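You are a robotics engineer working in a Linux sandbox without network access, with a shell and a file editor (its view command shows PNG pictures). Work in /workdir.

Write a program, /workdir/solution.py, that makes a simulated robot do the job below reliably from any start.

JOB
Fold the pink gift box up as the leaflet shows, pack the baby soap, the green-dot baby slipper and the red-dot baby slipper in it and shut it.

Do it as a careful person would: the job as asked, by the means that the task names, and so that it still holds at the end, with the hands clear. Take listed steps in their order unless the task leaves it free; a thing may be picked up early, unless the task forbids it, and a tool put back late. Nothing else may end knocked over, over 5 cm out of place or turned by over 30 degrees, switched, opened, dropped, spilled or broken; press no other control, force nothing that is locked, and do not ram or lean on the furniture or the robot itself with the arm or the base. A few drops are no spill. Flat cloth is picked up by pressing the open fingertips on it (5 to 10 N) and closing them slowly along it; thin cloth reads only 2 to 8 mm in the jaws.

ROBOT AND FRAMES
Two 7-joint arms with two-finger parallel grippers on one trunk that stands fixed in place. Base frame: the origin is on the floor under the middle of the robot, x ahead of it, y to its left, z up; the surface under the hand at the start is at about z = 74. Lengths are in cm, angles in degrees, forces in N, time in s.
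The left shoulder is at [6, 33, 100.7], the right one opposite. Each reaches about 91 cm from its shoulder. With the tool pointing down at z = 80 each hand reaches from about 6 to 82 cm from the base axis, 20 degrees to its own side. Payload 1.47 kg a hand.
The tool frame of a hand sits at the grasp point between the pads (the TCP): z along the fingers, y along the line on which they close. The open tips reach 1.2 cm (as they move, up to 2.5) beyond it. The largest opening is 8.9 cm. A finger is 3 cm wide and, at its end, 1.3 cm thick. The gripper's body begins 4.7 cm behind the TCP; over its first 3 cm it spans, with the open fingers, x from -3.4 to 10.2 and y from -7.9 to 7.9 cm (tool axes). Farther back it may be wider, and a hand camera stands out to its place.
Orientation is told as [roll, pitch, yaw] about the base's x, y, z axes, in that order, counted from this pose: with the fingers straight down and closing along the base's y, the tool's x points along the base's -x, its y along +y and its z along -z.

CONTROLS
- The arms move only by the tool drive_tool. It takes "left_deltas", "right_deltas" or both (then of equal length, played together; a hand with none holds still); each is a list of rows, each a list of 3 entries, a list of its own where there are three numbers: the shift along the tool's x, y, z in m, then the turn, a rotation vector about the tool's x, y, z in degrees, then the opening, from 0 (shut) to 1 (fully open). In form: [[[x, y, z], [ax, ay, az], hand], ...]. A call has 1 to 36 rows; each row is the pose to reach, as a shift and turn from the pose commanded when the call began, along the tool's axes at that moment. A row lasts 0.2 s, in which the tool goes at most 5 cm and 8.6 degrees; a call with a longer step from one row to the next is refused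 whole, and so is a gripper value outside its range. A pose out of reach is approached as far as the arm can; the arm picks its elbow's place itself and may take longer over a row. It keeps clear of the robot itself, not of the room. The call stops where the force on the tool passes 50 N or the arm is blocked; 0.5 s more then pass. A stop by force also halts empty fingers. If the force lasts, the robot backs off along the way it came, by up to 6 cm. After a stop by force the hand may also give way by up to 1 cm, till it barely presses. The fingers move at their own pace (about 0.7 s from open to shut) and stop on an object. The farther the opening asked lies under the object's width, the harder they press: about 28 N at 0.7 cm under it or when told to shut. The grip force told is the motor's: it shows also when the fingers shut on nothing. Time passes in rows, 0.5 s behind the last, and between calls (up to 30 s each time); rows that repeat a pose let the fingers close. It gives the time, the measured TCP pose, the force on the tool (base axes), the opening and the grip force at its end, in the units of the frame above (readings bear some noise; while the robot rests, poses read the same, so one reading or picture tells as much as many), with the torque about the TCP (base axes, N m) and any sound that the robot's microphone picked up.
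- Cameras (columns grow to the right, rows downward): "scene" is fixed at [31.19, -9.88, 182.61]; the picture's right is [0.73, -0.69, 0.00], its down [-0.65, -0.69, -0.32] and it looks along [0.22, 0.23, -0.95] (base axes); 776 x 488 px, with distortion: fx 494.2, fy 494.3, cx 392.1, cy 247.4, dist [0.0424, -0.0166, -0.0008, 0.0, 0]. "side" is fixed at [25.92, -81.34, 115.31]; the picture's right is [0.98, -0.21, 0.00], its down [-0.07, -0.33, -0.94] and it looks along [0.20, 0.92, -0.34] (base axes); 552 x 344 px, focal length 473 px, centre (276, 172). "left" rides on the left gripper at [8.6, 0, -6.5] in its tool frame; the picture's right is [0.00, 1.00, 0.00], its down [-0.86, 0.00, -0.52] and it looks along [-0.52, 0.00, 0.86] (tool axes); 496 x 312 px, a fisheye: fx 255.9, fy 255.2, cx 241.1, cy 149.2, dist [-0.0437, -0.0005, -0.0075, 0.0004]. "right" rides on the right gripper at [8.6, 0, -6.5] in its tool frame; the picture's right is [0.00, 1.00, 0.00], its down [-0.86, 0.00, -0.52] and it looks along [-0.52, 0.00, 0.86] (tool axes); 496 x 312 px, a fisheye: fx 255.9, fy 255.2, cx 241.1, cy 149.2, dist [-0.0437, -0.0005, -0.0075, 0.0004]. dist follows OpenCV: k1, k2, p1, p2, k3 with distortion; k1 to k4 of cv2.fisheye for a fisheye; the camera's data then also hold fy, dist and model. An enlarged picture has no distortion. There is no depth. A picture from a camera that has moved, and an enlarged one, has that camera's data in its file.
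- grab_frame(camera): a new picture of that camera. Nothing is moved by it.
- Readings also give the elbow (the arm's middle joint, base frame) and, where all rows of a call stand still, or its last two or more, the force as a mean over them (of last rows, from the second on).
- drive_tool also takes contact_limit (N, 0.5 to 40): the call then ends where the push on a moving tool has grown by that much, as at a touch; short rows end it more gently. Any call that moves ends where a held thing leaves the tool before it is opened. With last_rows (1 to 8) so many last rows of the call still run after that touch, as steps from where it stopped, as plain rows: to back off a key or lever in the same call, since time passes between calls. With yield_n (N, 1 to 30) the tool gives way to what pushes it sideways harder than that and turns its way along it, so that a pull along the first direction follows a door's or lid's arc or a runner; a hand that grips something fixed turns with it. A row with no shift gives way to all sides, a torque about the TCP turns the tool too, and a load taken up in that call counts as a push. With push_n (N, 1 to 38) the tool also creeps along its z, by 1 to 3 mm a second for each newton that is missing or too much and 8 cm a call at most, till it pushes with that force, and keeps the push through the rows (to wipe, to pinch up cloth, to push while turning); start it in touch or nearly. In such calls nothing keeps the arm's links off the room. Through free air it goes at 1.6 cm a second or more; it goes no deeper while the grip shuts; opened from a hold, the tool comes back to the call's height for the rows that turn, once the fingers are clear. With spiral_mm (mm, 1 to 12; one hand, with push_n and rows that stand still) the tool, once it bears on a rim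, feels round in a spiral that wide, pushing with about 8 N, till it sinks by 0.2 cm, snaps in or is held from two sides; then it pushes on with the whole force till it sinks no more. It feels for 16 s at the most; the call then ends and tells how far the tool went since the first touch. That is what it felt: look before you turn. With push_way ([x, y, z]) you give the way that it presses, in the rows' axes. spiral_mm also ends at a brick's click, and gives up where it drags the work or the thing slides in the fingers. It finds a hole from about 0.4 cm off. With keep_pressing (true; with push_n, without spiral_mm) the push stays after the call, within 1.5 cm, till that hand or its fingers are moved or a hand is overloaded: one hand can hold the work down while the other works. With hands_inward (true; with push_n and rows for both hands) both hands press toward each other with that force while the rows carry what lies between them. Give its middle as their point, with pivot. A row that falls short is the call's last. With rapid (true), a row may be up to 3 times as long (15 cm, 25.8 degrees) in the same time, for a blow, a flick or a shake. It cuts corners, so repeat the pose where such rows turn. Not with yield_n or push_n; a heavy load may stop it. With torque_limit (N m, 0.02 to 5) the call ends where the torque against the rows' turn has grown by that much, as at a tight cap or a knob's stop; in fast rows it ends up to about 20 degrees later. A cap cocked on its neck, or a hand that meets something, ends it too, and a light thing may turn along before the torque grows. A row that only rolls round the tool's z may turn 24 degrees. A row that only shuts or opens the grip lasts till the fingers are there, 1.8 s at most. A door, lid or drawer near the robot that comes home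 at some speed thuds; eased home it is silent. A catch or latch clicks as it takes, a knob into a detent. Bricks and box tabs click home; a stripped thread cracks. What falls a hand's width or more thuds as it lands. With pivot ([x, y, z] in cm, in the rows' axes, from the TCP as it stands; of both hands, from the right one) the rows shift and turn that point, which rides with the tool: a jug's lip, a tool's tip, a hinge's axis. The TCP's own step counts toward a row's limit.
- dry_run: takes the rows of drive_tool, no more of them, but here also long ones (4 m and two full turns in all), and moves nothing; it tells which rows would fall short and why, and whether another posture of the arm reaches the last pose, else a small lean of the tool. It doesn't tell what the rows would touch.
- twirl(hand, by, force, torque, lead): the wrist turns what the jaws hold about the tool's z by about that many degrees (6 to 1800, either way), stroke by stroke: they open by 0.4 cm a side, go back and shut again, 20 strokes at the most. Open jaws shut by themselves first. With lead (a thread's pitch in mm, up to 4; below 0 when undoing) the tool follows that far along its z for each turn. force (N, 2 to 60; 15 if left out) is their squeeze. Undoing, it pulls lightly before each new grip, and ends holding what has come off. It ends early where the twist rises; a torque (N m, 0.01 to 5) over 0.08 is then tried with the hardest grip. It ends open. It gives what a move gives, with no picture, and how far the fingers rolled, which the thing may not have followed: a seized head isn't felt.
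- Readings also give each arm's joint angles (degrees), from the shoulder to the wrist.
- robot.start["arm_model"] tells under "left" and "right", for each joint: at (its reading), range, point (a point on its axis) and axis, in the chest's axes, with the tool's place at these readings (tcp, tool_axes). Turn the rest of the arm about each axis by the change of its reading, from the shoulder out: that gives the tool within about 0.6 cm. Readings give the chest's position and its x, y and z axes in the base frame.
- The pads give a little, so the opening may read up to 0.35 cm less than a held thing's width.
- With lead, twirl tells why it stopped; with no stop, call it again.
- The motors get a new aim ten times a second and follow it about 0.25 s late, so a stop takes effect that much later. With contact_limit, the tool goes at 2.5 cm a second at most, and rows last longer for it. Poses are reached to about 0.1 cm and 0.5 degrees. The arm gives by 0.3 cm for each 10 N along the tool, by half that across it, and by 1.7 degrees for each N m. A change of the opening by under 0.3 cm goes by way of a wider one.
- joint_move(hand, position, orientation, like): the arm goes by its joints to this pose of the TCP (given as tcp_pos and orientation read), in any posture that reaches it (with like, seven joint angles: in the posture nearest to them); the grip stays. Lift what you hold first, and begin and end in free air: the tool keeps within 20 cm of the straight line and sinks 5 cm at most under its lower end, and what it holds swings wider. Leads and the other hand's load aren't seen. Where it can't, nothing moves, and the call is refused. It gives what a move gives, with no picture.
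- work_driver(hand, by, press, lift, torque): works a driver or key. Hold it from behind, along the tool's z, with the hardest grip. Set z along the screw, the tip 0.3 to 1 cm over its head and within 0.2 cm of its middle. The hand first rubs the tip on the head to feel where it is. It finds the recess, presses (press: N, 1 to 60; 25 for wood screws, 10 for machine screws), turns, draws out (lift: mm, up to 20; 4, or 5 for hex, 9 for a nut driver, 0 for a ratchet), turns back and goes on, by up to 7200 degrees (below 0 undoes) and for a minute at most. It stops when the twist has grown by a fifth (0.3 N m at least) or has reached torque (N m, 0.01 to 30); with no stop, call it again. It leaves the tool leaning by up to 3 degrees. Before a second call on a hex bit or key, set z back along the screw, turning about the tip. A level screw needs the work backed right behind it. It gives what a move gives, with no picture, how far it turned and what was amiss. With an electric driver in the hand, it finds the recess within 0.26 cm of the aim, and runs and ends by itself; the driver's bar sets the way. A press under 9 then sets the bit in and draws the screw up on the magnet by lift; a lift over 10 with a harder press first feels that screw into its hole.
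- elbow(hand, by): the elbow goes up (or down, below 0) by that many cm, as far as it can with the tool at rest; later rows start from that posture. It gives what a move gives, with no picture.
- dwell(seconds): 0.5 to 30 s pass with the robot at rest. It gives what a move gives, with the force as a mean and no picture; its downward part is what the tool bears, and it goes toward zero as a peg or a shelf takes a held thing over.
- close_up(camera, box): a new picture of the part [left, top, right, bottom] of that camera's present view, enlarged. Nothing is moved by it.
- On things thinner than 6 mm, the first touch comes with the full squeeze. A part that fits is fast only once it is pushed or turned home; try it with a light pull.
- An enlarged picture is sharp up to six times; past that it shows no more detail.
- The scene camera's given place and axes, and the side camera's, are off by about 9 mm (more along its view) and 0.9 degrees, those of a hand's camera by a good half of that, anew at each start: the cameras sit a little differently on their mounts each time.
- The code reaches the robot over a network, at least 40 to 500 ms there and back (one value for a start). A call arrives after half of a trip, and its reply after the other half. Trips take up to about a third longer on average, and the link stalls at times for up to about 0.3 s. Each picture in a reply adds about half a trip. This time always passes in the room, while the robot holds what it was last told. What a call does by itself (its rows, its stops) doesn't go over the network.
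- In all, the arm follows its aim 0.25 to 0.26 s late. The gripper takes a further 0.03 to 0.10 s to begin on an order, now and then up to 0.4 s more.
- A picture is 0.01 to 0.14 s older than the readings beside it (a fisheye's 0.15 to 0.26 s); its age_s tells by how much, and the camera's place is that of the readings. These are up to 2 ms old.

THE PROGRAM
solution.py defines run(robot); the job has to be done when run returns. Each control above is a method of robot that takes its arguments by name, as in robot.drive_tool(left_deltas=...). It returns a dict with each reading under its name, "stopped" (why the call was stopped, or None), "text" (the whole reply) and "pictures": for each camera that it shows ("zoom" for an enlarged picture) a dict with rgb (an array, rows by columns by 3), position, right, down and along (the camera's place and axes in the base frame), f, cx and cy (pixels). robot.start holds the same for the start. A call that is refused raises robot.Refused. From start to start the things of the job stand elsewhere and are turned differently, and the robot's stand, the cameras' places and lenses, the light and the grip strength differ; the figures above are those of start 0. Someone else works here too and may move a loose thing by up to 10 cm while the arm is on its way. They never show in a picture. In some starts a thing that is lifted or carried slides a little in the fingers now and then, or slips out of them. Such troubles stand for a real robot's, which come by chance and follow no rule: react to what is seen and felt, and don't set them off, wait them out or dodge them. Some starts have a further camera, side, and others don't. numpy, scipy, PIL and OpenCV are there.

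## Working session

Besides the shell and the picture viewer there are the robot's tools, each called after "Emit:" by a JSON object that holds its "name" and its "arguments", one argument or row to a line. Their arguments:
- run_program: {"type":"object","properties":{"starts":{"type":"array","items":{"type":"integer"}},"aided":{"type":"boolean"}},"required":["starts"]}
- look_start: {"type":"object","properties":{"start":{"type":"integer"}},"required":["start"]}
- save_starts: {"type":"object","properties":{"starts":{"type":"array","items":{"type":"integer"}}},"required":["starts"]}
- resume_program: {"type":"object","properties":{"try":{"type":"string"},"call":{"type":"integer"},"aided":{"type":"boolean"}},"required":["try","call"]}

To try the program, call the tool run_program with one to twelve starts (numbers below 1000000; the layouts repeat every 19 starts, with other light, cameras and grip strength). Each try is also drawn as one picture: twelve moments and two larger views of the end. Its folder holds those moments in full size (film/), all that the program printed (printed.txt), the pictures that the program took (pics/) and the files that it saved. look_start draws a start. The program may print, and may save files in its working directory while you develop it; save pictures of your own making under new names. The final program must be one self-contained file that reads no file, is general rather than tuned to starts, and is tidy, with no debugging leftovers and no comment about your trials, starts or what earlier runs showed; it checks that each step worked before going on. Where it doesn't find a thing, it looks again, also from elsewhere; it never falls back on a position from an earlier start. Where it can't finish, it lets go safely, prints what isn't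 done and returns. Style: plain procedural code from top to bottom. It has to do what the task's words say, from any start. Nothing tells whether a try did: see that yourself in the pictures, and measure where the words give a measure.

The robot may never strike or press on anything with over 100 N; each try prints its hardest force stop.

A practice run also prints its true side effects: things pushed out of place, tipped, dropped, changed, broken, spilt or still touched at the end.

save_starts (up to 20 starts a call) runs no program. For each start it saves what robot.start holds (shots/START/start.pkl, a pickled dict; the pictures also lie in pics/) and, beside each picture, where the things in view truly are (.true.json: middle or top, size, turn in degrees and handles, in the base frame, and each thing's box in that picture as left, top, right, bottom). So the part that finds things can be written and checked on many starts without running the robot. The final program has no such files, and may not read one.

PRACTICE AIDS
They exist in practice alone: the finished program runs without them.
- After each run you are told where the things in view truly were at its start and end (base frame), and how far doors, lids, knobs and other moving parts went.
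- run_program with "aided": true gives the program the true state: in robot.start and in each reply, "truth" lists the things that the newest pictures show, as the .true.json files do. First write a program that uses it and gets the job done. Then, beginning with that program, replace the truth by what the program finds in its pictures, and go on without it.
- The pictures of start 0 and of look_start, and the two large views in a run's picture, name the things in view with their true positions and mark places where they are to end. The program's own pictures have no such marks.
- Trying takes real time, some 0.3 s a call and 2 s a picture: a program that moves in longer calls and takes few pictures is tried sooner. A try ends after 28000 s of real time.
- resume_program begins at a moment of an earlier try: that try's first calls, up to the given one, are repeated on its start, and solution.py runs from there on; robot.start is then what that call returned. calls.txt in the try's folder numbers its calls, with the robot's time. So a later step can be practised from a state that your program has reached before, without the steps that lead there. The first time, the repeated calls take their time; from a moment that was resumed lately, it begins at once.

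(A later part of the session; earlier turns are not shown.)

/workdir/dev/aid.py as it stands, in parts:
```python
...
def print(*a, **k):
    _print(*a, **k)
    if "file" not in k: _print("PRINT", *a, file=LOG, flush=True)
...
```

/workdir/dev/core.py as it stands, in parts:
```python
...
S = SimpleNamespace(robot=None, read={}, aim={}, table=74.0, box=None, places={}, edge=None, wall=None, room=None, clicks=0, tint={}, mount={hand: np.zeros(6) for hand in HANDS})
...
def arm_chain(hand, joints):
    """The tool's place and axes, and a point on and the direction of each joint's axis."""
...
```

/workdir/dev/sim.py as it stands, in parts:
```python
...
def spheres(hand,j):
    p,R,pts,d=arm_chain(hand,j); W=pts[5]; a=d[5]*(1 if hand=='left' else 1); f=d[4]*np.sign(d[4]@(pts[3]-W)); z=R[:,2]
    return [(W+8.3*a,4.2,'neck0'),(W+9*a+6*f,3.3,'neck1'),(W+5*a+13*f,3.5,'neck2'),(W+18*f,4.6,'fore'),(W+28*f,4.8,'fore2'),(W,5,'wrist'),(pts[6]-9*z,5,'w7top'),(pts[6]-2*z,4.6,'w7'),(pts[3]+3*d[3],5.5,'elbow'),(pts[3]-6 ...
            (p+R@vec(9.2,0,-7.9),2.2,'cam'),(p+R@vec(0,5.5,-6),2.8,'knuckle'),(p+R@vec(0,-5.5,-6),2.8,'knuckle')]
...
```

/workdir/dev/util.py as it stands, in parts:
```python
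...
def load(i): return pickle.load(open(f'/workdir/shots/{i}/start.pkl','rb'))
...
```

```bash
cd /workdir/dev; cat lg.sh mk.py aid.py off.py show.py ed.py; ./lg.sh 071_start96; W=260 ./lg.sh 071_start96 322 340
```

```text
#!/bin/bash
# lg.sh RUN_START [from to]  : summary or detail
f=$(ls -d /workdir/runs/$1* | tail -1)/log.txt
if [ -z "$2" ]; then grep -v "^ \. \|search_item\|camera_bearing\|bears_on_card = True\|^> #[0-9]* \(hold_\|leave_\|crease \)" $f | cut -c1-${W:-150}
else awk -v a=$2 -v b=$3 '{ if (match($0,/#[0-9]+/)) { n=substr($0,RSTART+1,RLENGTH-1)+0 } if (n>=a && n<=b) print }' $f | cut -c1-${W:-170}; fi
#!/usr/bin/env python3
# mk.py final | mk.py dev [STOP] [nopics] | mk.py resume RUN CALL 'code'
import sys, glob, pickle, py_compile, os, zlib, numpy as np
os.chdir('/workdir/dev')
src=''.join(open(p).read() for p in ('core.py','see.py','plan.py','carry.py','fold.py','pack.py','main.py'))
mode=sys.argv[1]
if mode!='final':
    src+='\n'+open('model.py').read()+open('aid.py').read()
    res=None; stop=None
    if mode=='resume':
        d=sorted(glob.glob('/workdir/runs/'+sys.argv[2]+'*'))[-1]; st=pickle.load(open(d+'/states.pkl','rb')); n=int(sys.argv[3])
        res=(n,st[n],None if st['room'] is None else zlib.compress(np.clip(st['room']*2,-100,100).round().astype(np.int8).tobytes()))
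        code=sys.argv[4]
        src+=open(code).read() if code.endswith('.py') else '\ndef main():\n    '+code+'\n'
    elif len(sys.argv)>2 and sys.argv[2]!='-': stop=sys.argv[2]
    src+=f'\nRESUME = {res!r}\nSTOP = {stop!r}\nPICS = {"nopics" not in sys.argv}\n'
open('/workdir/solution.py','w').write(src); py_compile.compile('/workdir/solution.py',doraise=True); print('ok',len(src.splitlines()))


# ---------------- development helpers
import pickle, traceback, time as _time
np.set_printoptions(precision=2, suppress=True, linewidth=250)
S.truth = {}
S.pics = {}
LOG = open("log.txt", "w")
KEPT = []
def say(*a):
    print(*a, file=LOG, flush=True)
_print = print
def print(*a, **k):
    _print(*a, **k)
    if "file" not in k: _print("PRINT", *a, file=LOG, flush=True)
_note = note
def note(reply):
    for t in (reply.get("truth") or []):
        S.truth[t["name"].replace("pink gift box ", "")] = t
    for k, v in reply.items():
        if "out of reach" in k or "heard" in k or (k == "stopped" and v): say(f"  !! #{S.robot.n}", k, v)
    for k, v in (reply.get("pictures") or {}).items(): S.pics[k] = v
    return _note(reply)
def _project(pic, P):
    P=np.asarray(P,float)-np.asarray(pic['position'],float)
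    x=P@np.asarray(pic['right']); y=P@np.asarray(pic['down']); z=P@np.asarray(pic['along'])
    return np.array([pic['f']*x/z+pic['cx'],pic['f']*y/z+pic['cy']])
def tlook(cam="side", P=(0, 0, 6), half=17):
    if cam not in S.pics:
        try: note(S.robot.grab_frame(camera=cam))
        except S.robot.Refused: return tlook("scene", P, half)
    pic = S.pics[cam]; P = on_box(Pose(vec(*P), np.eye(3), 0)).p if S.box else vec(45, 0, 76)
    c = _project(pic, P); h = half*pic["f"]/np.linalg.norm(P-pic["position"]); H,W = pic["rgb"].shape[:2]
    note(S.robot.close_up(camera=cam, box=[int(max(0,c[0]-h*1.5)),int(max(0,c[1]-h)),int(min(W,c[0]+h*1.5)),int(min(H,c[1]+h))]))
SHORT = {"left ":"L","right ":"R"," wall":"","wall ":"","front ":"f","back ":"b","lid wing":"wing"," flap":""}
def allang():
    out = []
    for k, v in sorted(S.truth.items()):
        if "now" in v and abs(v["now"]) > 1.5:
            for a, b in SHORT.items(): k = k.replace(a, b)
            out.append(f"{k}={v['now']:.0f}")
    return " ".join(out)
def _R(): return turn(UP, S.box[2] if S.box else 0).T
def _O(): return vec(S.box[0], S.box[1], S.table) if S.box else vec(0, 0, S.table)
def tip(hand):
    m = measured(hand); return _R() @ (m.p + m.R @ vec(0, 0, reach(m.width)) - _O())
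def tight(s): return s.replace("[ ", "[").replace("  ", " ").replace("  ", " ").replace("  ", " ")
def state():
    b = S.truth.get("pink gift box")
    if not b or not S.box: return ""
    return f" box{(_R() @ (vec(*b['centre']) - _O())).round(1)} {wrapped(b['yaw']-S.box[2]):.0f}/{b['tilt']} " + allang()
def log(tag, *cams, **k):
    for cam in cams: tlook(cam, **k)
    say(tight(f"#{S.robot.n} {tag} t={S.read['time']:.0f}" + (state() if cams else "")))
def fmt(a):
    if isinstance(a, Item): return a.name[:5]
    if isinstance(a, (tuple, np.ndarray)) and np.size(np.array(a, object)) < 6:
        return "(" + " ".join(fmt(b) for b in a) + ")"
    if isinstance(a, (float, np.floating)): return f"{a:.2f}"
    if isinstance(a, (str, int, bool, np.bool_, np.integer)) or a is None: return str(a)
    return "."
def traced(name, *cams):
    f = globals()[name]
    def g(*a, **k):
        if name not in QUIET: say(f"> #{S.robot.n} {name}", *[fmt(b) for b in a if fmt(b) != "."])
        r = f(*a, **k)
        if r is not None and not isinstance(r, View): say(tight(f"  #{S.robot.n} {name} {' '.join(fmt(b) for b in a if isinstance(b, (str, Item)))} = {fmt(r) if not (isinstance(r, tuple) and isinstance(r[0], tuple)) else fmt(r[0]) + ' ' + fmt(r[1])}"))
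        if cams and (PICS or name in ALWAYS): log(name, *cams)
        if name == STOP: raise SystemExit
        return r
    globals()[name] = g
QUIET = ("fit", "search_item", "plan_station", "plan_outset", "plan_parking", "camera_bearing", "colour_share", "bears_on_card", "search_box", "blank_is_there", "lid_is_down", "lies_in_box")
ALWAYS = ()
for _n in QUIET + ("survey", "park", "pick", "slide_blank", "hold_blank", "hold_front", "hold_lid", "leave_front", "leave_lid", "crease", "put_in", "lay_out", "prise_front", "look_into_box"): traced(_n)
for _n in ("lift_walls", "crease_walls", "fold_ears", "raise_side", "roll_side", "pack", "fold_tuck", "fold_wing", "lower_lid"): traced(_n, "side")
_view_of = view_of
def view_of(hand, picture):
    KEPT.append((S.robot.n, hand, {k: v for k, v in picture.items()}, dict(S.read), dict(S.truth), S.box, {h: m.copy() for h, m in S.mount.items()}))
    return _view_of(hand, picture)
class Spy:
    def __init__(self, robot, n):
        self._r = robot; self.start = dict(robot.start); self.Refused = robot.Refused; self.n = n; self.states = {}
        self.start.setdefault("arm_model", S.model)
    def keep(self):
        self.states[self.n] = pickle.dumps({k: ({h: tuple(p) for h, p in v.items()} if k == "aim" else v) for k, v in vars(S).items() if k not in ("robot", "model", "pics", "room") and not k.startswith("_")})
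    def flush(self):
        self.keep(); self.states["room"] = S.room; pickle.dump(self.states, open("states.pkl", "wb")); pickle.dump(KEPT, open("views.pkl", "wb"))
    def __getattr__(self, name):
        f = getattr(self._r, name)
        def g(**kw):
            self.keep(); self.n += 1
            r = f(**kw)
            if name in ("drive_tool", "joint_move", "dwell") and not (name == "dwell" and kw["seconds"] < 1):
                old = S.read; S.read = {**{k: v for k, v in old.items() if "mean force" not in k}, **r}
                hands = [h for h in HANDS if h + "_deltas" in kw or kw.get("hand") == h] or HANDS
                say(tight(f"    . #{self.n} {name[:5]} t={r['time']:.0f} " + " ".join(f"{h[0].upper()}{tip(h).round(2)} F{(_R() @ force(h)).round(1)} w{S.read[h + '_width']} j{np.round(S.read[h + '_joint angles']).astype(int)}" for h in hands)))
                S.read = old
            return r
        return g
_run = run
def run(robot):
    spy = Spy(robot, RESUME[0] if RESUME else 0)
    try:
        if RESUME:
            S.robot = spy
            st = pickle.loads(RESUME[1]); st["aim"] = {h: Pose(*p) for h, p in st["aim"].items()}
            vars(S).update(st); S.room = RESUME[2] and np.frombuffer(__import__("zlib").decompress(RESUME[2]), np.int8).reshape(GRID.shape[:2]).astype(np.float32) / 2; note(robot.start)
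            try: main()
            except Trouble as e: print("TROUBLE", e); log("trouble", "side")
        else:
            _run(spy)
    except SystemExit:
        pass
    except Exception:
        print(traceback.format_exc())
    finally:
        spy.flush()
import sys,time,pickle,glob
sys.path.insert(0,'/workdir/dev')
from util import montage, loadpic, Image
def log(*a,**k): pass
for f in ('core','see','plan','carry','fold','pack'): exec(compile(open(f'/workdir/dev/{f}.py').read(),f,'exec'))
np.set_printoptions(precision=2,suppress=True,linewidth=200)
def survey_data(path):
    D=pickle.load(open(path,'rb')); S.tint.clear(); S.mount={h:np.zeros(6) for h in HANDS}; V=[]
    for tag,hand,pic,read in D['views']:
        S.read=read; V.append((tag,view_of(hand,pic),pic['rgb']))
    return D,V
def tplace(t,off=0): return vec(*t['centre'][:2],t['yaw']+off)
def derr(a,b,m=360): d=np.array(a)-b; d[2]=(d[2]+m/2)%m-m/2; return d
SURVEYS=sorted(glob.glob('/workdir/runs/*/survey.pkl'))
import sys,glob; sys.path.insert(0,'/workdir/dev')
from util import *
d=sorted(glob.glob('/workdir/runs/*'))[-1] if len(sys.argv)<2 or sys.argv[1]=='-' else sorted(glob.glob('/workdir/runs/'+sys.argv[1]+'*'))[-1]
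pat=sys.argv[2] if len(sys.argv)>2 else 'zoom'
cols=int(sys.argv[3]) if len(sys.argv)>3 else 3
sc=float(sys.argv[4]) if len(sys.argv)>4 else 1.0
fs=[f for f in sorted(glob.glob(d+'/pics/*.png')) if any(p in f.split('/')[-1] for p in pat.split(',')) and not f.split('/')[-1].startswith('000')]
if len(sys.argv)>5: fs=eval('fs['+sys.argv[5]+']')
ims=[]
for f in fs:
    i=np.array(Image.open(f).convert('RGB')).astype(float); i=(255*(i/max(np.percentile(i,99),1)).clip(0,1)**0.75).astype(np.uint8)
    i=cv2.resize(i,None,fx=sc,fy=sc,interpolation=cv2.INTER_AREA); cv2.putText(i,f.split('/')[-1][:-4],(3,14),0,0.45,(255,255,0),1); ims.append(i)
montage(ims,cols,'/workdir/v.png'); print(d,len(ims))
def sub(f,a,b,n=1):
    s=open(f).read(); assert a in s,(f,a); open(f,'w').write(s.replace(a,b) if n==0 else s.replace(a,b,n))
def between(f,a,b,new):
    s=open(f).read(); i=s.index(a); j=s.index(b,i) if b else len(s); open(f,'w').write(s[:i]+new+s[j:])
> #0 survey
 #20 fit pink = (45.73 -9.22 4.82) 0.99
 #20 fit soap = (52.30 27.21 157.56) 0.93
 #20 fit cream = (26.23 21.52 124.00) 1.00
 #20 fit cream = (37.62 -31.71 82.60) 1.00
 #20 plan_station = (47.00 -0.50 -90)
> #20 lay_out (47.00 -0.50 -90)
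 #20 plan_outset = (39.50 -3.00 -90)
> #20 park baby 
 #20 plan_parking baby left = (54.00 32.00 60)
> #20 pick left baby  4.50
 #23 fit soap = (52.53 27.83 156.84) 0.72
 #27 fit soap = (52.53 27.83 156.84) 0.00
PRINT Trying again, as the baby soap is not under the hand.
> #29 survey
 #37 fit pink = (45.78 -9.19 4.83) 0.99
 #37 fit soap = (46.16 29.93 157.64) 0.94
 #37 fit cream = (26.21 21.65 122.66) 0.98
 #43 fit pink = (45.74 -9.21 4.83) 0.99
 #43 fit soap = (46.21 29.92 157.46) 0.96
 #43 fit cream = (26.12 21.52 123.09) 1.00
 #49 fit pink = (45.73 -9.22 4.82) 0.99
 #49 fit soap = (46.23 29.94 157.17) 0.96
 #49 fit cream = (26.16 21.53 123.38) 1.00
 #49 fit cream = (37.62 -31.72 82.61) 1.00
 #49 plan_outset = (39.50 -3.00 -90)
> #49 park baby 
 #49 plan_parking baby left = (46.00 33.50 90)
> #49 pick left baby  4.50
 #52 fit soap = (46.46 30.48 -22.71) 0.77
 #56 fit soap = (46.18 29.87 -23.06) 0.73
  !! #62 stopped stopped in row 2 (left hand): the force on the tool changed by as much as was asked; the commanded pose now lies on the row's line, a
> #63 park red-d
 #63 plan_parking red-d right = (70.50 -30.50 120)
> #63 pick right red-d 4.50
 #66 fit cream = (37.40 -31.94 83.24) 0.99
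 #70 fit cream = (37.44 -31.99 83.21) 1.00
  !! #76 stopped stopped in row 2 (right hand): the force on the tool changed by as much as was asked; the commanded pose now lies on the row's line, 
> #77 survey
  !! #79 right hand out of reach, approached as far as the arm can row 8 (row 8: the arm is stretched; short by 1.5 cm and 0.0 degrees)
 #85 fit pink = (45.79 -9.18 4.85) 0.99
 #85 fit soap = (46.16 33.57 89.83) 0.91
 #85 fit cream = (26.19 21.64 122.77) 0.94
 #91 fit pink = (45.74 -9.19 4.83) 0.99
 #91 fit soap = (46.17 33.56 -90.03) 0.94
 #91 fit cream = (26.12 21.51 122.92) 1.00
 #97 fit pink = (45.73 -9.21 4.82) 0.99
 #97 fit soap = (46.16 33.61 -89.59) 0.92
 #97 fit cream = (26.18 21.53 123.46) 1.00
 #97 fit cream = (70.36 -30.14 120.26) 1.00
 #97 plan_outset = (39.50 -3.00 -90)
> #97 slide_blank
 #104 fit pink = (45.63 -9.35 4.69) 0.98
 #104 blank_is_there = True
> #115 survey
 #123 fit pink = (40.11 -3.96 -84.16) 1.00
 #123 fit soap = (46.17 33.52 88.56) 0.90
 #123 fit cream = (26.19 21.65 122.56) 1.00
 #129 fit pink = (40.09 -3.95 -84.17) 0.99
 #129 fit soap = (46.16 33.55 -91.15) 0.94
 #129 fit cream = (26.09 21.51 122.84) 1.00
 #135 fit pink = (40.08 -3.96 -84.18) 0.99
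 #135 fit soap = (46.16 33.62 89.61) 0.94
 #135 fit cream = (26.17 21.54 123.36) 0.99
 #135 fit cream = (70.37 -30.15 120.07) 1.00
 #135 plan_outset = (39.50 -3.00 -90)
 #145 fit pink = (39.96 -3.86 -84.24) 0.84
 #145 blank_is_there = True
 #145 hold_blank = True
> #145 lift_walls (47.00 -0.50 -90)
> #146 prise_front 6
#163 lift_walls t=320 box[0.4 -0.1 0.2] 0/1 back=39 front=89
> #163 crease_walls
 #171 bears_on_card right = True
 #176 bears_on_card right = True
#181 crease_walls t=375 box[0.4 0.6 0.1] 1/0 back=147 front=84 Lbear=-10 Lfear=-5 lid=11 Rbear=-10 Rfear=-5
> #188 fold_ears -1
 #191 bears_on_card left = True
 #195 bears_on_card left = True
#200 fold_ears t=427 box[0.5 -0. 0.2] 0/0 back=76 front=90 Lbear=77 Lfear=79 lid=2 Rbear=-10 Rfear=-4
> #207 fold_ears 1
 #210 bears_on_card right = True
 #214 bears_on_card right = True
#219 fold_ears t=480 box[0.7 0.1 0.2] 0/0 back=78 front=90 Lbear=76 Lfear=79 lid=2 Rbear=83 Rfear=86
> #219 raise_side 1
 #225 bears_on_card right = True
#230 raise_side t=506 box[0.6 0.1 0.2] 0/0 back=80 front=90 Lbear=76 Lfear=79 lid=2 Rbear=89 Rfear=90 Rinner=-39 Router=89 Rtop=34
> #237 raise_side -1
 #243 bears_on_card left = True
#248 raise_side t=544 box[0.4 -0.1 0.2] 0/0 back=77 front=90 Lbear=89 Lfear=86 Louter=89 Ltop=6 lid=2 Rbear=83 Rfear=87 Rinner=-39 Router=47 Rtop=34
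> #255 roll_side 1
  !! #264 heard click, click
#276 roll_side t=596 box[0.5 -0.5 0.2] -1/0 back=88 front=84 Lbear=84 Lfear=80 Louter=42 Ltop=6 lid=2 Rbear=90 Rfear=90 Rinner=99 Router=90 Rtop=80
> #283 roll_side -1
  !! #290 heard click, click
#301 roll_side t=644 box[0.4 -0.4 0.2] 0/0 back=88 front=84 Lbear=90 Lfear=90 Linner=99 Louter=90 Ltop=81 lid=2 Rbear=90 Rfear=90 Rinner=99 Router=90 
> #305 pack baby 
> #306 pick left baby  9
 #309 fit soap = (45.97 33.33 89.97) 0.72
 #313 fit soap = (46.23 33.29 90.13) 0.70
> #318 put_in -1 baby 
 #322 fit soap = (45.39 -0.48 -89.97 7.71) 0.87
 #322 fit soap = (45.39 -0.48 90.03 7.71) 0.87
 #322 fit pink = (46.69 -1.10 -90.19) 0.78
> #325 look_into_box -1
 #332 fit pink = (46.68 -1.06 -90.10) 0.71
 #332 colour_share soap = 0.62
 #332 lies_in_box baby = True
#333 pack t=699 box[0. -0.1 0.1] 0/0 back=88 front=84 Lbear=90 Lfear=90 Linner=99 Louter=90 Ltop=81 lid=2 Rbear=90 Rfear=90 Rinner=99 Router=90 Rtop=8
> #333 pack green
> #334 pick left green 9
  !! #335 stopped stopped (left hand): the arm was blocked (forearm on something outside); the commanded pose is now the measured one
PRINT Trying again, as the left arm was stopped: stopped (left hand): the arm was blocked (forearm on something outside); the commanded pose is now th
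  !! #337 stopped stopped in row 18 (left hand): the arm was blocked (forearm on something outside); the commanded pose is now the measured one
PRINT Stopped, as the left hand was stopped: stopped in row 18 (left hand): the arm was blocked (forearm on something outside); the commanded pose is 
 #322 fit soap = (45.39 -0.48 -89.97 7.71) 0.87
 #322 fit soap = (45.39 -0.48 90.03 7.71) 0.87
 #322 fit pink = (46.69 -1.10 -90.19) 0.78
 . #323 drive t=682 L[0.12 -0.05 8.56] F[1.3 -0.3 -1.4] w4.99 j[ 30 16 13 119 -14 40 -128]
 . #324 drive t=686 L[0.03 -0.12 1.5 ] F[-0.5 0.4 -0.7] w4.99 j[ 31 25 10 120 -19 30 -124]
 . #325 drive t=688 L[0.03 -0.27 8.86] F[-0.1 -0.4 0. ] w6.04 j[ 28 16 14 119 -14 40 -128]
> #325 look_into_box -1
 . #326 drive t=689 L[-0.08 -5.31 18.24] F[-0.2 0.2 -0.9] w8.89 j[ 29 2 17 122 -8 51 -129]
 . #329 drive t=692 L[-28.94 -6.92 15.07] F[0.9 0.2 0.2] w8.89 j[ 11 -23 2 152 -9 48 -112]
 . #330 drive t=694 L[-24.92 -1.08 17.8 ] F[0.8 0.1 0.6] w8.89 j[ 12 -12 4 137 -8 52 -109]
 . #331 joint t=698 L[-22.34 -1.96 18.2 ] F[-0.3 0.4 -0.5] w8.89 j[ 9 -12 1 137 19 54 58]
 . #332 drive t=699 L[-22.02 -1.95 16.99] F[-0.1 -0.1 -0.2] w0.0 j[ 9 -12 1 137 19 54 58]
 #332 fit pink = (46.68 -1.06 -90.10) 0.71
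 #332 colour_share soap = 0.62
 #332 lies_in_box baby = True
#333 pack t=699 box[0. -0.1 0.1] 0/0 back=88 front=84 Lbear=90 Lfear=90 Linner=99 Louter=90 Ltop=81 lid=2 Rbear=90 Rfear=90 Rinner=99 Router=90 Rtop=80
> #333 pack green
 . #334 drive t=706 L[-28.82 -6.94 15.14] F[0.2 -0.2 -0.5] w8.88 j[ 22 -23 -9 151 -14 49 -107]
> #334 pick left green 9
 #334 camera_bearing left = 33.36
 . #335 joint t=711 L[-23.73 -18.52 15.07] F[-0.3 -0.6 0.5] w8.88 j[19 -39 2 161 6 63 31]
  !! #335 stopped stopped (left hand): the arm was blocked (forearm on something outside); the commanded pose is now the measured one
PRINT Trying again, as the left arm was stopped: stopped (left hand): the arm was blocked (forearm on something outside); the commanded pose is now the measured one.
 . #336 drive t=712 L[-23.71 -18.54 15.07] F[0.1 0.2 -0.4] w8.88 j[20 -39 2 161 6 63 31]
 . #337 drive t=718 L[-28.1 -9.61 14.96] F[-0.4 -0.9 -0.7] w8.88 j[28 -25 -12 152 -16 55 -72]
  !! #337 stopped stopped in row 18 (left hand): the arm was blocked (forearm on something outside); the commanded pose is now the measured one
PRINT Stopped, as the left hand was stopped: stopped in row 18 (left hand): the arm was blocked (forearm on something outside); the commanded pose is now the measured one. Not done: pack the green-dot baby slipper; pack the red-dot baby slipper; shut the box.
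 . #338 drive t=719 L[-28.12 -9.61 14.96] F[0. -0. 0.2] w8.88 j[28 -25 -12 152 -16 55 -72]
 . #339 drive t=721 R[21.52 -1.63 16.93] F[0. 0. 0.1] w1.02 j[ 5 -12 2 136 19 55 56]
```

```bash
cd /workdir/dev; cat sim.py fake.py t12.py; ls /workdir /workdir/tries 2>/dev/null | tail -30
```

```text
from off import *
exec(open('/workdir/dev/model.py').read())
def jac(hand,j):
    p,R,pts,d=arm_chain(hand,j); return p,R,np.r_[np.cross(d,p-pts).T,d.T]
def track(hand,j,pose,W=np.ones(7)):
    j=np.array(j,float)
    for i in range(6):
        p,R,J=jac(hand,j); e=np.r_[pose.p-p,Rotation.from_matrix(pose.R@R.T).as_rotvec()]
        J[:3]/=100; e[:3]/=100; JW=J*W
        j+=np.degrees(W*(JW.T@np.linalg.solve(JW@JW.T+1e-5*np.eye(6),e)))
        if np.linalg.norm(e)<1e-4: break
    return j
def spheres(hand,j):
    p,R,pts,d=arm_chain(hand,j); W=pts[5]; a=d[5]*(1 if hand=='left' else 1); f=d[4]*np.sign(d[4]@(pts[3]-W)); z=R[:,2]
    return [(W+8.3*a,4.2,'neck0'),(W+9*a+6*f,3.3,'neck1'),(W+5*a+13*f,3.5,'neck2'),(W+18*f,4.6,'fore'),(W+28*f,4.8,'fore2'),(W,5,'wrist'),(pts[6]-9*z,5,'w7top'),(pts[6]-2*z,4.6,'w7'),(pts[3]+3*d[3],5.5,'elbow'),(pts[3]-6*d[3],5.5,'elbow2'),
            (p+R@vec(9.2,0,-7.9),2.2,'cam'),(p+R@vec(0,5.5,-6),2.8,'knuckle'),(p+R@vec(0,-5.5,-6),2.8,'knuckle')]
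def leftmost(hand,j): return max((c[1]+r,n) for c,r,n in spheres(hand,j))
if __name__=='__main__':
    S.robot=SimpleNamespace(start={'arm_model':S.model}); S.read={'chest position':[0,0,100.7]}
    for hand,seq in (('left',[(13,10,-2,88,11,104,-153),(-17,-30,22,152,16,64,14),(-18,-17,25,159,16,45,16),(-19,-8,27,161,13,34,18),(-20,-18,28,159,17,45,15),(-29,-15,19,158,11,45,11),(-28,-22,17,155,11,54,11),(-25,-1,27,128,7,59,42),(-24,9,25,133,3,44,45),(-30,18,26,121,-7,50,18)]),
                     ('left',[(10,10,1,88,11,104,-152),(5,7,-7,121,-9,50,-102),(6,16,-9,125,-8,37,-102),(8,34,-18,97,6,58,-42)]),
                     ('right',[(27,13,2,141,17,18,128),(17,42,9,92,5,47,86),(17,29,9,67,6,84,91)])):
        for a,b in zip(seq,seq[1:]):
            pa,pb=(Pose(*arm_chain(hand,x)[:2],0) for x in (a,b)); j=a
            start,end=(outward(hand,p)+wrapped(bearing_of(R[:,0])-outward(hand,p)) for p,R,_ in (pa,pb)); un=pb._replace(R=turn(UP,start-end)@pb.R)
            for s in np.linspace(0,1,30)[1:]:
                q=blend(pa,un,s); j=track(hand,j,q._replace(R=turn(UP,(end-start)*s)@q.R))
            print(b,j.round(),np.round(leftmost(hand,b)[0],1))
# kinematic stand-in robot: follows the program's calls, logs clearances
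from sim import *
import inspect, collections
LIM=np.array(S.model['left']['range'])
def segdist(a,b):
    return min((np.linalg.norm(c1-c2)-r1-r2,n1+'/'+n2) for c1,r1,n1 in a for c2,r2,n2 in b)
class Fake:
    class Refused(Exception): pass
    def __init__(s):
        s.start={'arm_model':S.model}; s.j={'left':vec(24,-24,-6,128,-3,76,-161),'right':vec(36,-7,-7,113,-1,74,-150)}; s.w={h:OPEN for h in HANDS}; s.t=0; s.rec=[]; s.n=0
        S.read={'chest position':[0,0,100.7]}; S.robot=s
        s.cmd={h:Pose(*arm_chain(h,s.j[h])[:2],OPEN) for h in HANDS}
    def reply(s):
        r={'time':s.t,'stopped':None,'chest position':[0,0,100.7]}
        for h in HANDS:
            p,R=arm_chain(h,s.j[h])[:2]
            r.update({h+'_tcp_pos':p,h+'_orientation':Rotation.from_matrix(R@DOWN.T).as_euler('xyz',degrees=True),h+'_width':s.w[h],h+'_contact_force':(0,0,2),h+'_joint angles':s.j[h].copy()})
        return r
    def tag(s):
        names=[f.function for f in inspect.stack(0)]
        names=[n for n in names if n not in ('tag','record','drive_tool','joint_move','drive','go','move','work','<module>','note','<listcomp>','<dictcomp>','<genexpr>','job','main','run','fold_box','shut_box')]
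        return '<'.join(names[:3])
    def record(s,tag,hands): s.rec.append((tag,s.n,hands,{h:s.j[h].copy() for h in HANDS},dict(S.places),S.box))
    def drive_tool(s,left_deltas=None,right_deltas=None,**k):
        s.n+=1; rows={h:d for h,d in (('left',left_deltas),('right',right_deltas)) if d}; tag=s.tag(); base=dict(s.cmd)
        for i in range(len(next(iter(rows.values())))):
            for h,d in rows.items():
                sh,rv,w=d[i]; p,R,_=base[h]; new=Pose(p+R@np.array(sh)*100,R@Rotation.from_rotvec(rv,degrees=True).as_matrix(),w*OPEN)
                assert np.linalg.norm(new.p-s.cmd[h].p)<5.01 and angle_between(new.R,s.cmd[h].R)<8.61
                s.cmd[h]=new; s.j[h]=track(h,s.j[h],new); s.w[h]=w*OPEN
            s.t+=0.2; s.record(tag,tuple(rows))
        s.t+=1
        return s.reply()
    def joint_move(s,hand,position,orientation,like):
        s.n+=1; tag=s.tag()+'*'; new=Pose(vec(*position),Rotation.from_euler('xyz',orientation,degrees=True).as_matrix()@DOWN,s.w[hand]); a=s.j[hand]; b=track(hand,like,new)
        if np.linalg.norm(arm_chain(hand,b)[0]-new.p)>0.5: print('  UNREACH',tag,new.p)
        for u in np.linspace(0,1,12)[1:]: s.j[hand]=a+(b-a)*u; s.record(tag,(hand,))
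        s.cmd[hand]=new; s.t+=3
        return s.reply()
    def dwell(s,seconds): s.t+=seconds; return s.reply()
def install(G):
    S.robot=Fake(); note(S.robot.reply()); S.aim=dict(S.robot.cmd); S.clicks=0
    def bear_down(hand,newtons,first,until=None): S.clicks+=2
    def look(hand): return None
    G.update(holds_card=lambda h:True,holds_item=lambda h:S.aim[h].width==GRIP,bears_on_card=lambda h,s:True,bear_down=bear_down,look=look,
             box_force=lambda h:vec(10 if h=='right' else -10,-20,0),fit=lambda v,f,c,place,*a,**k:(tuple(place),1.0),find_item=lambda v,i:True,lies_in_box=lambda v,i:True)
def report(rec,keys=('left','arms','lim','j6'),by=lambda r:r[0]):
    out=collections.OrderedDict()
    for r in rec:
        tag,n,hands,j,places,box=r; sp={h:spheres(h,j[h]) for h in HANDS}
        o=out.setdefault(by(r),dict(left=(0,''),arms=(99,''),lim=(99,''),j4=(999,''),low=(99,'')))
        if 'left' in hands: o['left']=max(o['left'],max((c[1]+rad,nm) for c,rad,nm in sp['left']))
        o['arms']=min(o['arms'],segdist(sp['left'],sp['right']))
        for h in hands:
            m=np.minimum(j[h]-LIM[:,0],LIM[:,1]-j[h]); o['lim']=min(o['lim'],(m.min(),h[0]+str(m.argmin()+1))); o['j4']=min(o['j4'],(j[h][3],h[0]))
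            o['low']=min(o['low'],min((c[2]-rad-74,h[0]+nm) for c,rad,nm in sp[h][:10]))
    return out
def show(out,cond=lambda o:True):
    for k,o in out.items():
        if cond(o): print(f"{k[:46]:46s}",' '.join(f"{a}={v[0]:.1f}:{v[1]}" for a,v in o.items()))
from fake import *
import off
G=vars(off); install(G)
src=open('fold.py').read()
station=(float(sys.argv[1]),float(sys.argv[2]),-90)
S.wall=station[1]+49; S.room=np.full(GRID.shape[:2],20,np.float32); S.box=(38,station[1],-90)
S.places={ITEMS[0].name:(55,station[1]+33,0),ITEMS[1].name:(40,station[1]+33,90),ITEMS[2].name:(45,station[1]-33,90)}
def survey(first=False):
    for v,_ in zip(overviews(),range(2)): pass
    next(iter([0]))
G.update(survey=lambda first=False:[0 for _ in zip(range(3),overviews())],plan_station=lambda:station,lay_out=lambda s:None)
_d=S.robot.reply
def reply():
    r=_d()
    for h in HANDS: r[h+'_width']=max(r[h+'_width'],0.9)
    return r
S.robot.reply=reply
off.fold_box()
for it in ITEMS: off.pack(it)
off.shut_box()
print('time',S.robot.t,'calls',S.robot.n)
show(report(S.robot.rec),lambda o:o["left"][0]>station[1]+44 or o["arms"][0]<5 or o["lim"][0]<12 or o["j4"][0]<55)
if len(sys.argv)>3: [print(r[1],r[3][r[2][0]].round()) for r in S.robot.rec[::3] if sys.argv[3] in r[0]]
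/workdir:
__pycache__
dev
layouts.png
m_right.png
m_scene.png
pics
runs
shots
solution.py
start0
v.png
```

```bash
cd /workdir/runs; ls 071_start96 071_start96/film; cat 071_start96/printed.txt | tail -20; ls 071_start96/pics | tail -5; cat /workdir/dev/model.py
```

```text
071_start96:
calls.txt
film
film.png
log.txt
pics
printed.txt
solution.py
states.pkl
views.pkl

071_start96/film:
00_0s.png
01_24s.png
02_63s.png
03_106s.png
04_135s.png
05_178s.png
06_233s.png
07_298s.png
08_374s.png
09_495s.png
10_614s.png
11_721s.png
Trying again, as the baby soap is not under the hand.
Trying again, as the left arm was stopped: stopped (left hand): the arm was blocked (forearm on something outside); the commanded pose is now the measured one.
Stopped, as the left hand was stopped: stopped in row 18 (left hand): the arm was blocked (forearm on something outside); the commanded pose is now the measured one. Not done: pack the green-dot baby slipper; pack the red-dot baby slipper; shut the box.
365_left.png
372_left.json
372_left.png
377_zoom.json
377_zoom.png
S.model = {'left': {'at': [-57.13, -35.78, 44.88, 130.68, 25.1, 77.57, 156.06], 'range': [[-175.0, 175.0], [-116.0, 118.0], [-175.0, 175.0], [-3.0, 181.0], [-175.0, 175.0], [-95.0, 178.0], [-175.0, 175.0]], 'point': [[6.0, 33.0, 0.0], [6.0, 33.0, 0.0], [-3.3, 18.61, 23.77], [1.45, 19.13, 25.94], [34.74, 30.31, 25.45], [34.74, 30.31, 25.45], [41.7, 33.38, 15.76]], 'axis': [[0.0, 0.0, -1.0], [-0.8399, 0.5427, 0.0], [0.3173, 0.4911, -0.8112], [-0.2845, 0.8653, 0.4126], [-0.8929, -0.3959, 0.2146], [-0.4057, 0.914, -0.0019], [-0.0013, 0.0015, 1.0]], 'slides': [False, False, False, False, False, False, False], 'tcp': [41.72, 33.36, 0.78], 'tool_axes': [[-1.0, 0.0002, -0.0013], [0.0002, 1.0, -0.0015], [0.0013, -0.0015, -1.0]]}, 'right':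 {'at': [27.84, -1.21, 5.01, 107.51, 0.11, 73.7, -147.21], 'range': [[-175.0, 175.0], [-116.0, 118.0], [-175.0, 175.0], [-3.0, 181.0], [-175.0, 175.0], [-95.0, 178.0], [-175.0, 175.0]], 'point': [[6.0, -33.0, 0.0], [6.0, -33.0, 0.0], [5.45, -33.29, 29.29], [9.86, -30.44, 29.4], [39.31, -11.44, 27.23], [39.31, -11.44, 27.23], [45.7, -7.32, 17.53]], 'axis': [[0.0, 0.0, 1.0], [-0.467, 0.8843, 0.0], [-0.0187, -0.0099, 0.9998], [-0.5424, 0.8401, -0.0018], [0.8067, 0.5201, -0.2806], [-0.5419, 0.8404, 0.0], [0.0001, 0.0, -1.0]], 'slides': [False, False, False, False, False, False, False], 'tcp': [45.7, -7.32, 2.55], 'tool_axes': [[-1.0, -0.0004, -0.0001], [-0.0004, 1.0, 0.0], [0.0001, 0.0, -1.0]]}}
```

View /workdir/layouts.png

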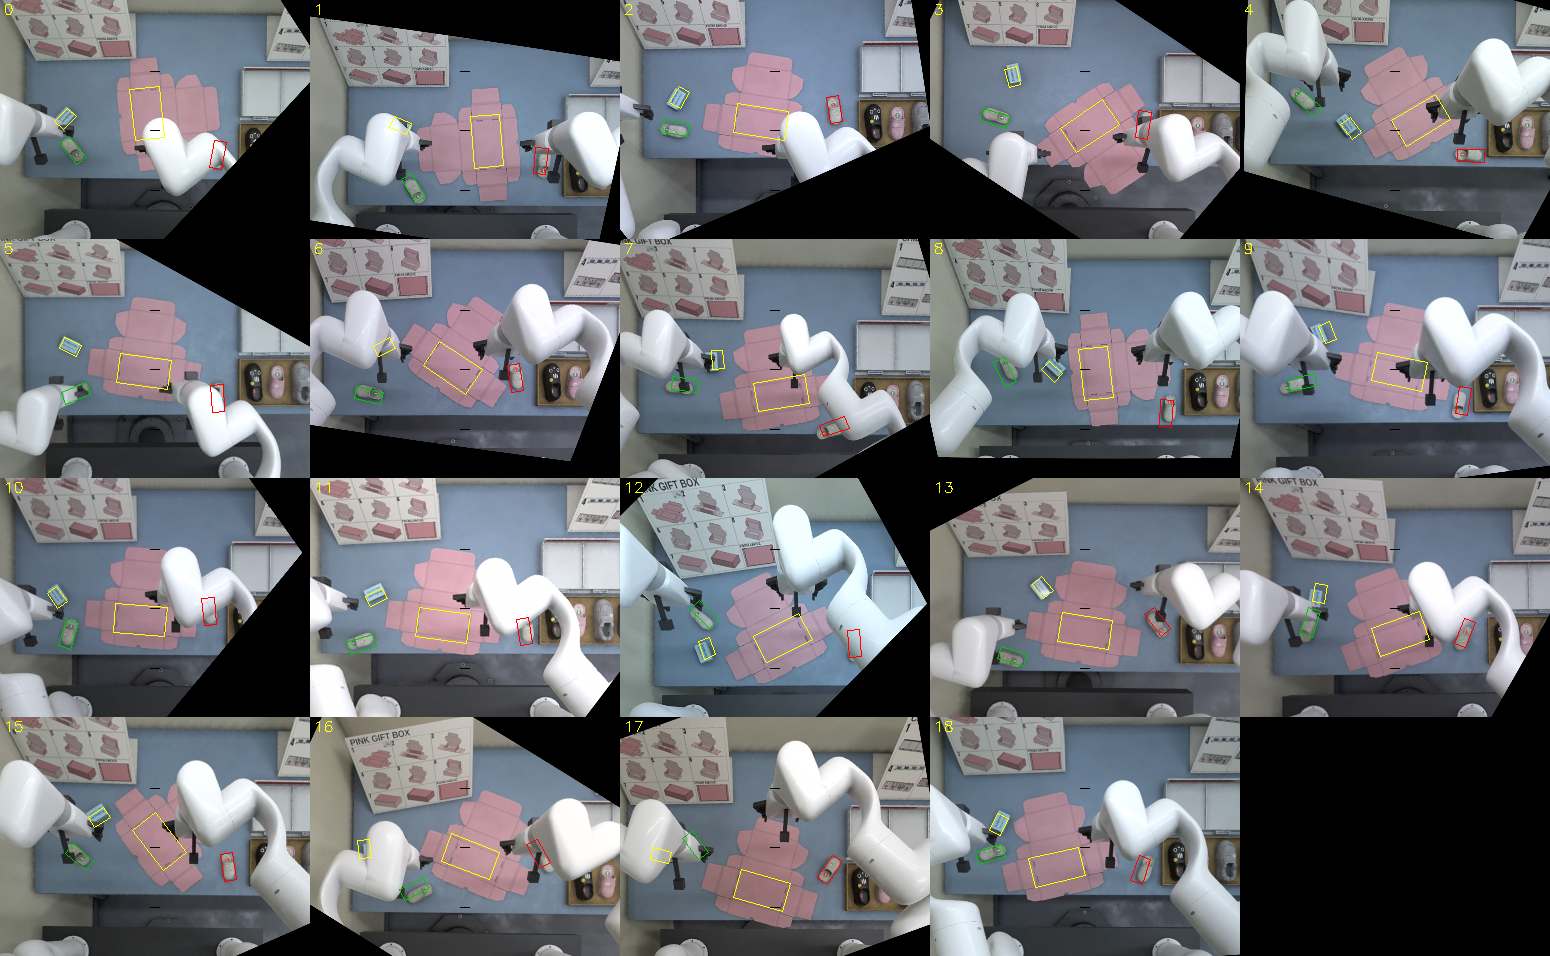

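```bash
cd /workdir/dev; cat > t15.py <<'E'
from sim import *
S.robot=SimpleNamespace(start={'arm_model':S.model}); S.read={'chest position':[0,0,100.7]}
for j in ([22,-23,-9,151,-14,49,-107],[19,-39,2,161,6,63,31],[28,-25,-12,152,-16,55,-72],[11,-23,2,152,-9,48,-112]):
    print(j,[(n,c.round(1).tolist(),r) for c,r,n in spheres('left',j)][:10])
    print(arm_chain('left',j)[2].round(1).tolist())
st=pickle.load(open('/workdir/runs/071_start96/states.pkl','rb')); s=pickle.loads(st[335]); print(s['wall'],s['edge'],s['read'])
E
python3 t15.py; cp ../runs/071_start96/film/11_721s.png /workdir/v.png
```

```text
[22, -23, -9, 151, -14, 49, -107] [('neck0', [33.8, 35.5, 115.7], 4.2), ('neck1', [29.6, 37.4, 119.5], 3.3), ('neck2', [22.8, 35.3, 123.3], 3.5), ('fore', [17.1, 31.9, 125.7], 4.6), ('fore2', [9.6, 34.1, 131.9], 4.8), ('wrist', [30.7, 27.9, 114.6], 5), ('w7top', [37.8, 25.0, 114.2], 5), ('w7', [38.4, 25.7, 107.3], 4.6), ('elbow', [0.8, 39.2, 129.5], 5.5), ('elbow2', [-1.3, 30.4, 130.1], 5.5)]
[[6.0, 33.0, 100.7], [6.0, 33.0, 100.7], [-4.6, 37.3, 127.7], [0.1, 36.3, 129.7], [30.7, 27.9, 114.6], [30.7, 27.9, 114.6], [38.6, 25.9, 105.3]]
[19, -39, 2, 161, 6, 63, 31] [('neck0', [26.0, 34.0, 114.6], 4.2), ('neck1', [21.4, 36.4, 117.8], 3.3), ('neck2', [14.6, 34.6, 121.7], 3.5), ('fore', [9.1, 31.3, 124.7], 4.6), ('fore2', [1.1, 34.1, 130.0], 4.8), ('wrist', [23.5, 26.1, 115.2], 5), ('w7top', [30.6, 23.8, 113.8], 5), ('w7', [29.9, 23.5, 106.9], 4.6), ('elbow', [-6.6, 40.3, 126.8], 5.5), ('elbow2', [-9.7, 31.9, 126.6], 5.5)]
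[[6.0, 33.0, 100.7], [6.0, 33.0, 100.7], [-11.4, 39.0, 123.5], [-7.6, 37.5, 126.8], [23.5, 26.1, 115.2], [23.5, 26.1, 115.2], [29.7, 23.4, 104.9]]
[28, -25, -12, 152, -16, 55, -72] [('neck0', [33.5, 34.3, 115.9], 4.2), ('neck1', [29.4, 36.6, 119.6], 3.3), ('neck2', [22.4, 35.1, 123.3], 3.5), ('fore', [16.4, 32.1, 125.7], 4.6), ('fore2', [9.0, 34.9, 131.8], 4.8), ('wrist', [29.8, 27.0, 114.8], 5), ('w7top', [36.6, 23.7, 113.7], 5), ('w7', [36.7, 24.7, 106.8], 4.6), ('elbow', [0.6, 40.4, 129.2], 5.5), ('elbow2', [-2.1, 31.9, 130.0], 5.5)]
[[6.0, 33.0, 100.7], [6.0, 33.0, 100.7], [-4.9, 38.8, 127.3], [-0.3, 37.6, 129.4], [29.8, 27.0, 114.8], [29.8, 27.0, 114.8], [36.8, 25.0, 104.8]]
[11, -23, 2, 152, -9, 48, -112] [('neck0', [32.8, 35.1, 115.3], 4.2), ('neck1', [28.5, 36.7, 119.2], 3.3), ('neck2', [21.9, 34.1, 123.0], 3.5), ('fore', [16.5, 30.2, 125.5], 4.6), ('fore2', [9.0, 31.9, 131.8], 4.8), ('wrist', [30.2, 27.3, 114.2], 5), ('w7top', [37.5, 24.9, 113.8], 5), ('w7', [38.1, 25.7, 106.9], 4.6), ('elbow', [0.1, 37.0, 129.8], 5.5), ('elbow2', [-1.9, 28.2, 129.6], 5.5)]
[[6.0, 33.0, 100.7], [6.0, 33.0, 100.7], [-5.2, 35.2, 127.7], [-0.5, 34.1, 129.7], [30.2, 27.3, 114.2], [30.2, 27.3, 114.2], [38.2, 25.9, 104.9]]
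49.0 20.0 {'stopped': 'stopped (left hand): the arm was blocked (forearm on something outside); the commanded pose is now the measured one', 'text': 'time: 711.0\nleft_tcp_pos: [28.32, 22.75, 90.3]\nleft_orientation: [0.9, -5.7, -166.9]\nleft_contact_force: [-0.6, 0.3, 0.5]\nleft_ft_torque: [-0.01, 0.04, 0.02]\nleft_width: 8.88\nleft_gripper_force: 0.0\nleft_joint angles: [19.4, -39.3, 1.9, 160.8, 5.8, 62.9, 31.1]\nleft_elbow: [-7.66, 37.86, 126.59]\nright_tcp_pos: [45.01, -23.22, 93.38]\nright_orientation: [-7.6, -12.9, 120.9]\nright_contact_force: [0.0, 0.8, -0.5]\nright_ft_torque: [0.01, 0.03, -0.01]\nright_width: 0.01\nright_gripper_force: 22.8\nright_joint angles: [5.1, -11.9, 1.8, 136.5, 18.7, 55.0, 56.1]\nright_elbow: [5.35, -32.96, 130.42]\nthe left forearm leant on something, up to 78 N\nchest position: [0.04, 0.01, 100.69]\nchest axes: [[1.0, 0.0, -0.0001], [0.0, 1.0, -0.0001], [0.0001, 0.0001, 1.0]]\nhardest press of base, trunk or arm so far: 78 N\nstops so far: 1\nstopped (left hand): the arm was blocked (forearm on something outside); the commanded pose is now the measured one', 'time': 711.0, 'left_tcp_pos': [28.32, 22.75, 90.3], 'left_orientation': [0.9, -5.7, -166.9], 'left_contact_force': [-0.6, 0.3, 0.5], 'left_ft_torque': [-0.01, 0.04, 0.02], 'left_width': 8.88, 'left_gripper_force': 0.0, 'left_joint angles': [19.4, -39.3, 1.9, 160.8, 5.8, 62.9, 31.1], 'left_elbow': [-7.66, 37.86, 126.59], 'right_tcp_pos': [45.01, -23.22, 93.38], 'right_orientation': [-7.6, -12.9, 120.9], 'right_contact_force': [0.0, 0.8, -0.5], 'right_ft_torque': [0.01, 0.03, -0.01], 'right_width': 0.01, 'right_gripper_force': 22.8, 'right_joint angles': [5.1, -11.9, 1.8, 136.5, 18.7, 55.0, 56.1], 'right_elbow': [5.35, -32.96, 130.42], 'chest position': [0.04, 0.01, 100.69], 'chest axes':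 [[1.0, 0.0, -0.0001], [0.0, 1.0, -0.0001], [0.0001, 0.0001, 1.0]], 'truth': [{'name': 'pink gift box', 'centre': [46.6, -1.1, 74.1], 'size': [21.6, 12.3, 0.3], 'yaw': -90.0, 'tilt': 0, 'foot_top_z': [74.0, 74.3]}, {'name': 'baby soap', 'centre': [46.4, -1.1, 75.5], 'size': [7.8, 5.0, 2.4], 'yaw': 0.0, 'tilt': 0, 'foot_top_z': [74.3, 76.7]}, {'name': 'pink gift box inside', 'top': [47.0, -1.1, 74.3], 'size': [17.2, 9.6], 'yaw': -90.0}, {'name': 'green-dot baby slipper', 'centre': [26.1, 21.5, 75.6], 'size': [5.2, 11.3, 3.2], 'yaw': 121.0, 'tilt': 0, 'foot_top_z': [74.0, 77.2]}, {'name': 'red-dot baby slipper', 'centre': [70.5, -30.5, 75.6], 'size': [5.2, 11.3, 3.2], 'yaw': 121.0, 'tilt': 0, 'foot_top_z': [74.0, 77.2]}, {'name': 'pink gift box right lid wing', 'centre': [52.9, -13.1, 86.4], 'handles': [[52.9, -15.2, 87.7]], 'moves': 'turns', 'axis': [0.0, 0.0, -1.0], 'pivot': [52.9, -10.8, 86.1], 'now': -0.1, 'shut_open': [90.0, 0.0]}, {'name': 'pink gift box right wall top', 'centre': [46.5, -11.6, 80.3], 'moves': 'turns', 'axis': [-1.0, 0.0, 0.0], 'pivot': [46.5, -12.0, 80.2], 'now': 79.8, 'shut_open': [90.0, 0.0]}, {'name': 'pink gift box right outer wall', 'centre': [46.5, -12.0, 77.2], 'moves': 'turns', 'axis': [-1.0, 0.0, 0.0], 'pivot': [46.5, -11.9, 74.1], 'now': 89.6, 'shut_open': [90.0, 0.0]}, {'name': 'pink gift box right front ear', 'centre': [42.9, -11.6, 77.3], 'handles': [[45.1, -11.6, 77.1]], 'moves': 'turns', 'axis': [-0.1, 0.0, 1.0], 'pivot': [40.1, -11.6, 77.3], 'now': 89.5, 'shut_open': [90.0, 0.0]}, {'name': 'pink gift box right inner wall', 'centre': [46.5, -11.3, 77.4], 'handles': [[46.5, -11.2, 75.1]], 'moves': 'turns', 'axis': [-1.0, 0.0, 0.0], 'pivot': [46.5, -11.3, 80.4], 'now': 99.4, 'shut_open': [90.0, 0.0]}, {'name': 'pink gift box right back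 ear', 'centre': [50.1, -11.6, 77.2], 'handles': [[47.8, -11.7, 76.9]], 'moves': 'turns', 'axis': [-0.04, 0.0, -1.0], 'pivot': [52.8, -11.6, 77.3], 'now': 89.5, 'shut_open': [90.0, 0.0]}, {'name': 'pink gift box tuck flap', 'centre': [53.0, -1.1, 94.9], 'handles': [[53.0, -1.1, 96.8]], 'moves': 'turns', 'axis': [0.0, -1.0, 0.0], 'pivot': [53.0, -1.1, 92.2], 'now': 0.2, 'shut_open': [90.0, 0.0]}, {'name': 'pink gift box left front ear', 'centre': [42.9, 9.4, 77.3], 'handles': [[45.2, 9.4, 77.1]], 'moves': 'turns', 'axis': [0.1, 0.0, -1.0], 'pivot': [40.2, 9.4, 77.3], 'now': 89.5, 'shut_open': [90.0, 0.0]}, {'name': 'pink gift box lid', 'centre': [53.0, -1.1, 86.2], 'moves': 'turns', 'axis': [0.0, -1.0, 0.0], 'pivot': [53.0, -1.1, 80.2], 'now': 1.9, 'shut_open': [90.0, 0.0]}, {'name': 'pink gift box left wall top', 'centre': [46.6, 9.4, 80.3], 'moves': 'turns', 'axis': [1.0, 0.0, 0.0], 'pivot': [46.6, 9.8, 80.2], 'now': 80.6, 'shut_open': [90.0, 0.0]}, {'name': 'pink gift box left outer wall', 'centre': [46.6, 9.7, 77.2], 'moves': 'turns', 'axis': [1.0, 0.0, 0.0], 'pivot': [46.6, 9.7, 74.1], 'now': 89.6, 'shut_open': [90.0, 0.0]}], 'arm_model': {'left': {'at': [37.97, -19.83, -14.83, 118.65, -5.05, 80.61, -155.17], 'range': [[-175.0, 175.0], [-116.0, 118.0], [-175.0, 175.0], [-3.0, 181.0], [-175.0, 175.0], [-95.0, 178.0], [-175.0, 175.0]], 'point': [[6.0, 33.0, 0.0], [6.0, 33.0, 0.0], [-1.84, 39.12, 27.56], [2.75, 37.24, 29.28], [34.85, 23.15, 31.31], [34.85, 23.15, 31.31], [41.75, 19.96, 21.61]], 'axis': [[0.0, 0.0, -1.0], [0.6152, 0.7884, 0.0], [0.2675, -0.2087, -0.9407], [0.405, 0.9102, -0.0868], [-0.8955, 0.414, 0.1632], [0.4196, 0.9077, 0.0001], [0.0, -0.0001, 1.0]], 'slides': [False, False, False, False, False, False, False], 'tcp': [41.75, 19.96, 6.63], 'tool_axes':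 [[-1.0, -0.0003, 0.0], [-0.0003, 1.0, 0.0001], [0.0, 0.0001, -1.0]]}, 'right': {'at': [78.44, -34.13, -44.32, 118.81, -23.14, 87.28, -139.37], 'range': [[-175.0, 175.0], [-116.0, 118.0], [-175.0, 175.0], [-3.0, 181.0], [-175.0, 175.0], [-95.0, 178.0], [-175.0, 175.0]], 'point': [[6.0, -33.0, 0.0], [6.0, -33.0, 0.0], [2.7, -49.11, 24.25], [6.92, -46.8, 26.36], [35.12, -26.6, 31.86], [35.12, -26.6, 31.86], [40.89, -21.66, 22.17]], 'axis': [[0.0, 0.0, 1.0], [-0.9797, 0.2004, 0.0], [-0.1125, -0.5498, 0.8277], [-0.585, 0.71, 0.3921], [0.758, 0.6506, -0.0472], [-0.6513, 0.7588, -0.0006], [0.0005, -0.0003, -1.0]], 'slides': [False, False, False, False, False, False, False], 'tcp': [40.9, -21.66, 7.19], 'tool_axes': [[-1.0, -0.0001, -0.0005], [-0.0001, 1.0, -0.0003], [0.0005, -0.0003, -1.0]]}}, "left joints allow a turn about the tool's z of": [100.0, -340.0], "right joints allow a turn about the tool's z of": [120.0, -240.0], 'stopped in row 2 (left hand)': "the force on the tool changed by as much as was asked; the commanded pose now lies on the row's line, as far along as the tool got", 'stopped in row 2 (right hand)': "the force on the tool changed by as much as was asked; the commanded pose now lies on the row's line, as far along as the tool got", 'right hand out of reach, approached as far as the arm can': 'row 8 (row 8: the arm is stretched; short by 1.5 cm and 0.0 degrees)', 'heard': 'click, click', 'the left forearm leant on something, up to 78 N': '', 'hardest press of base, trunk or arm so far': '78 N', 'stops so far': 1, 'stopped (left hand)': 'the arm was blocked (forearm on something outside); the commanded pose is now the measured one'}
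```

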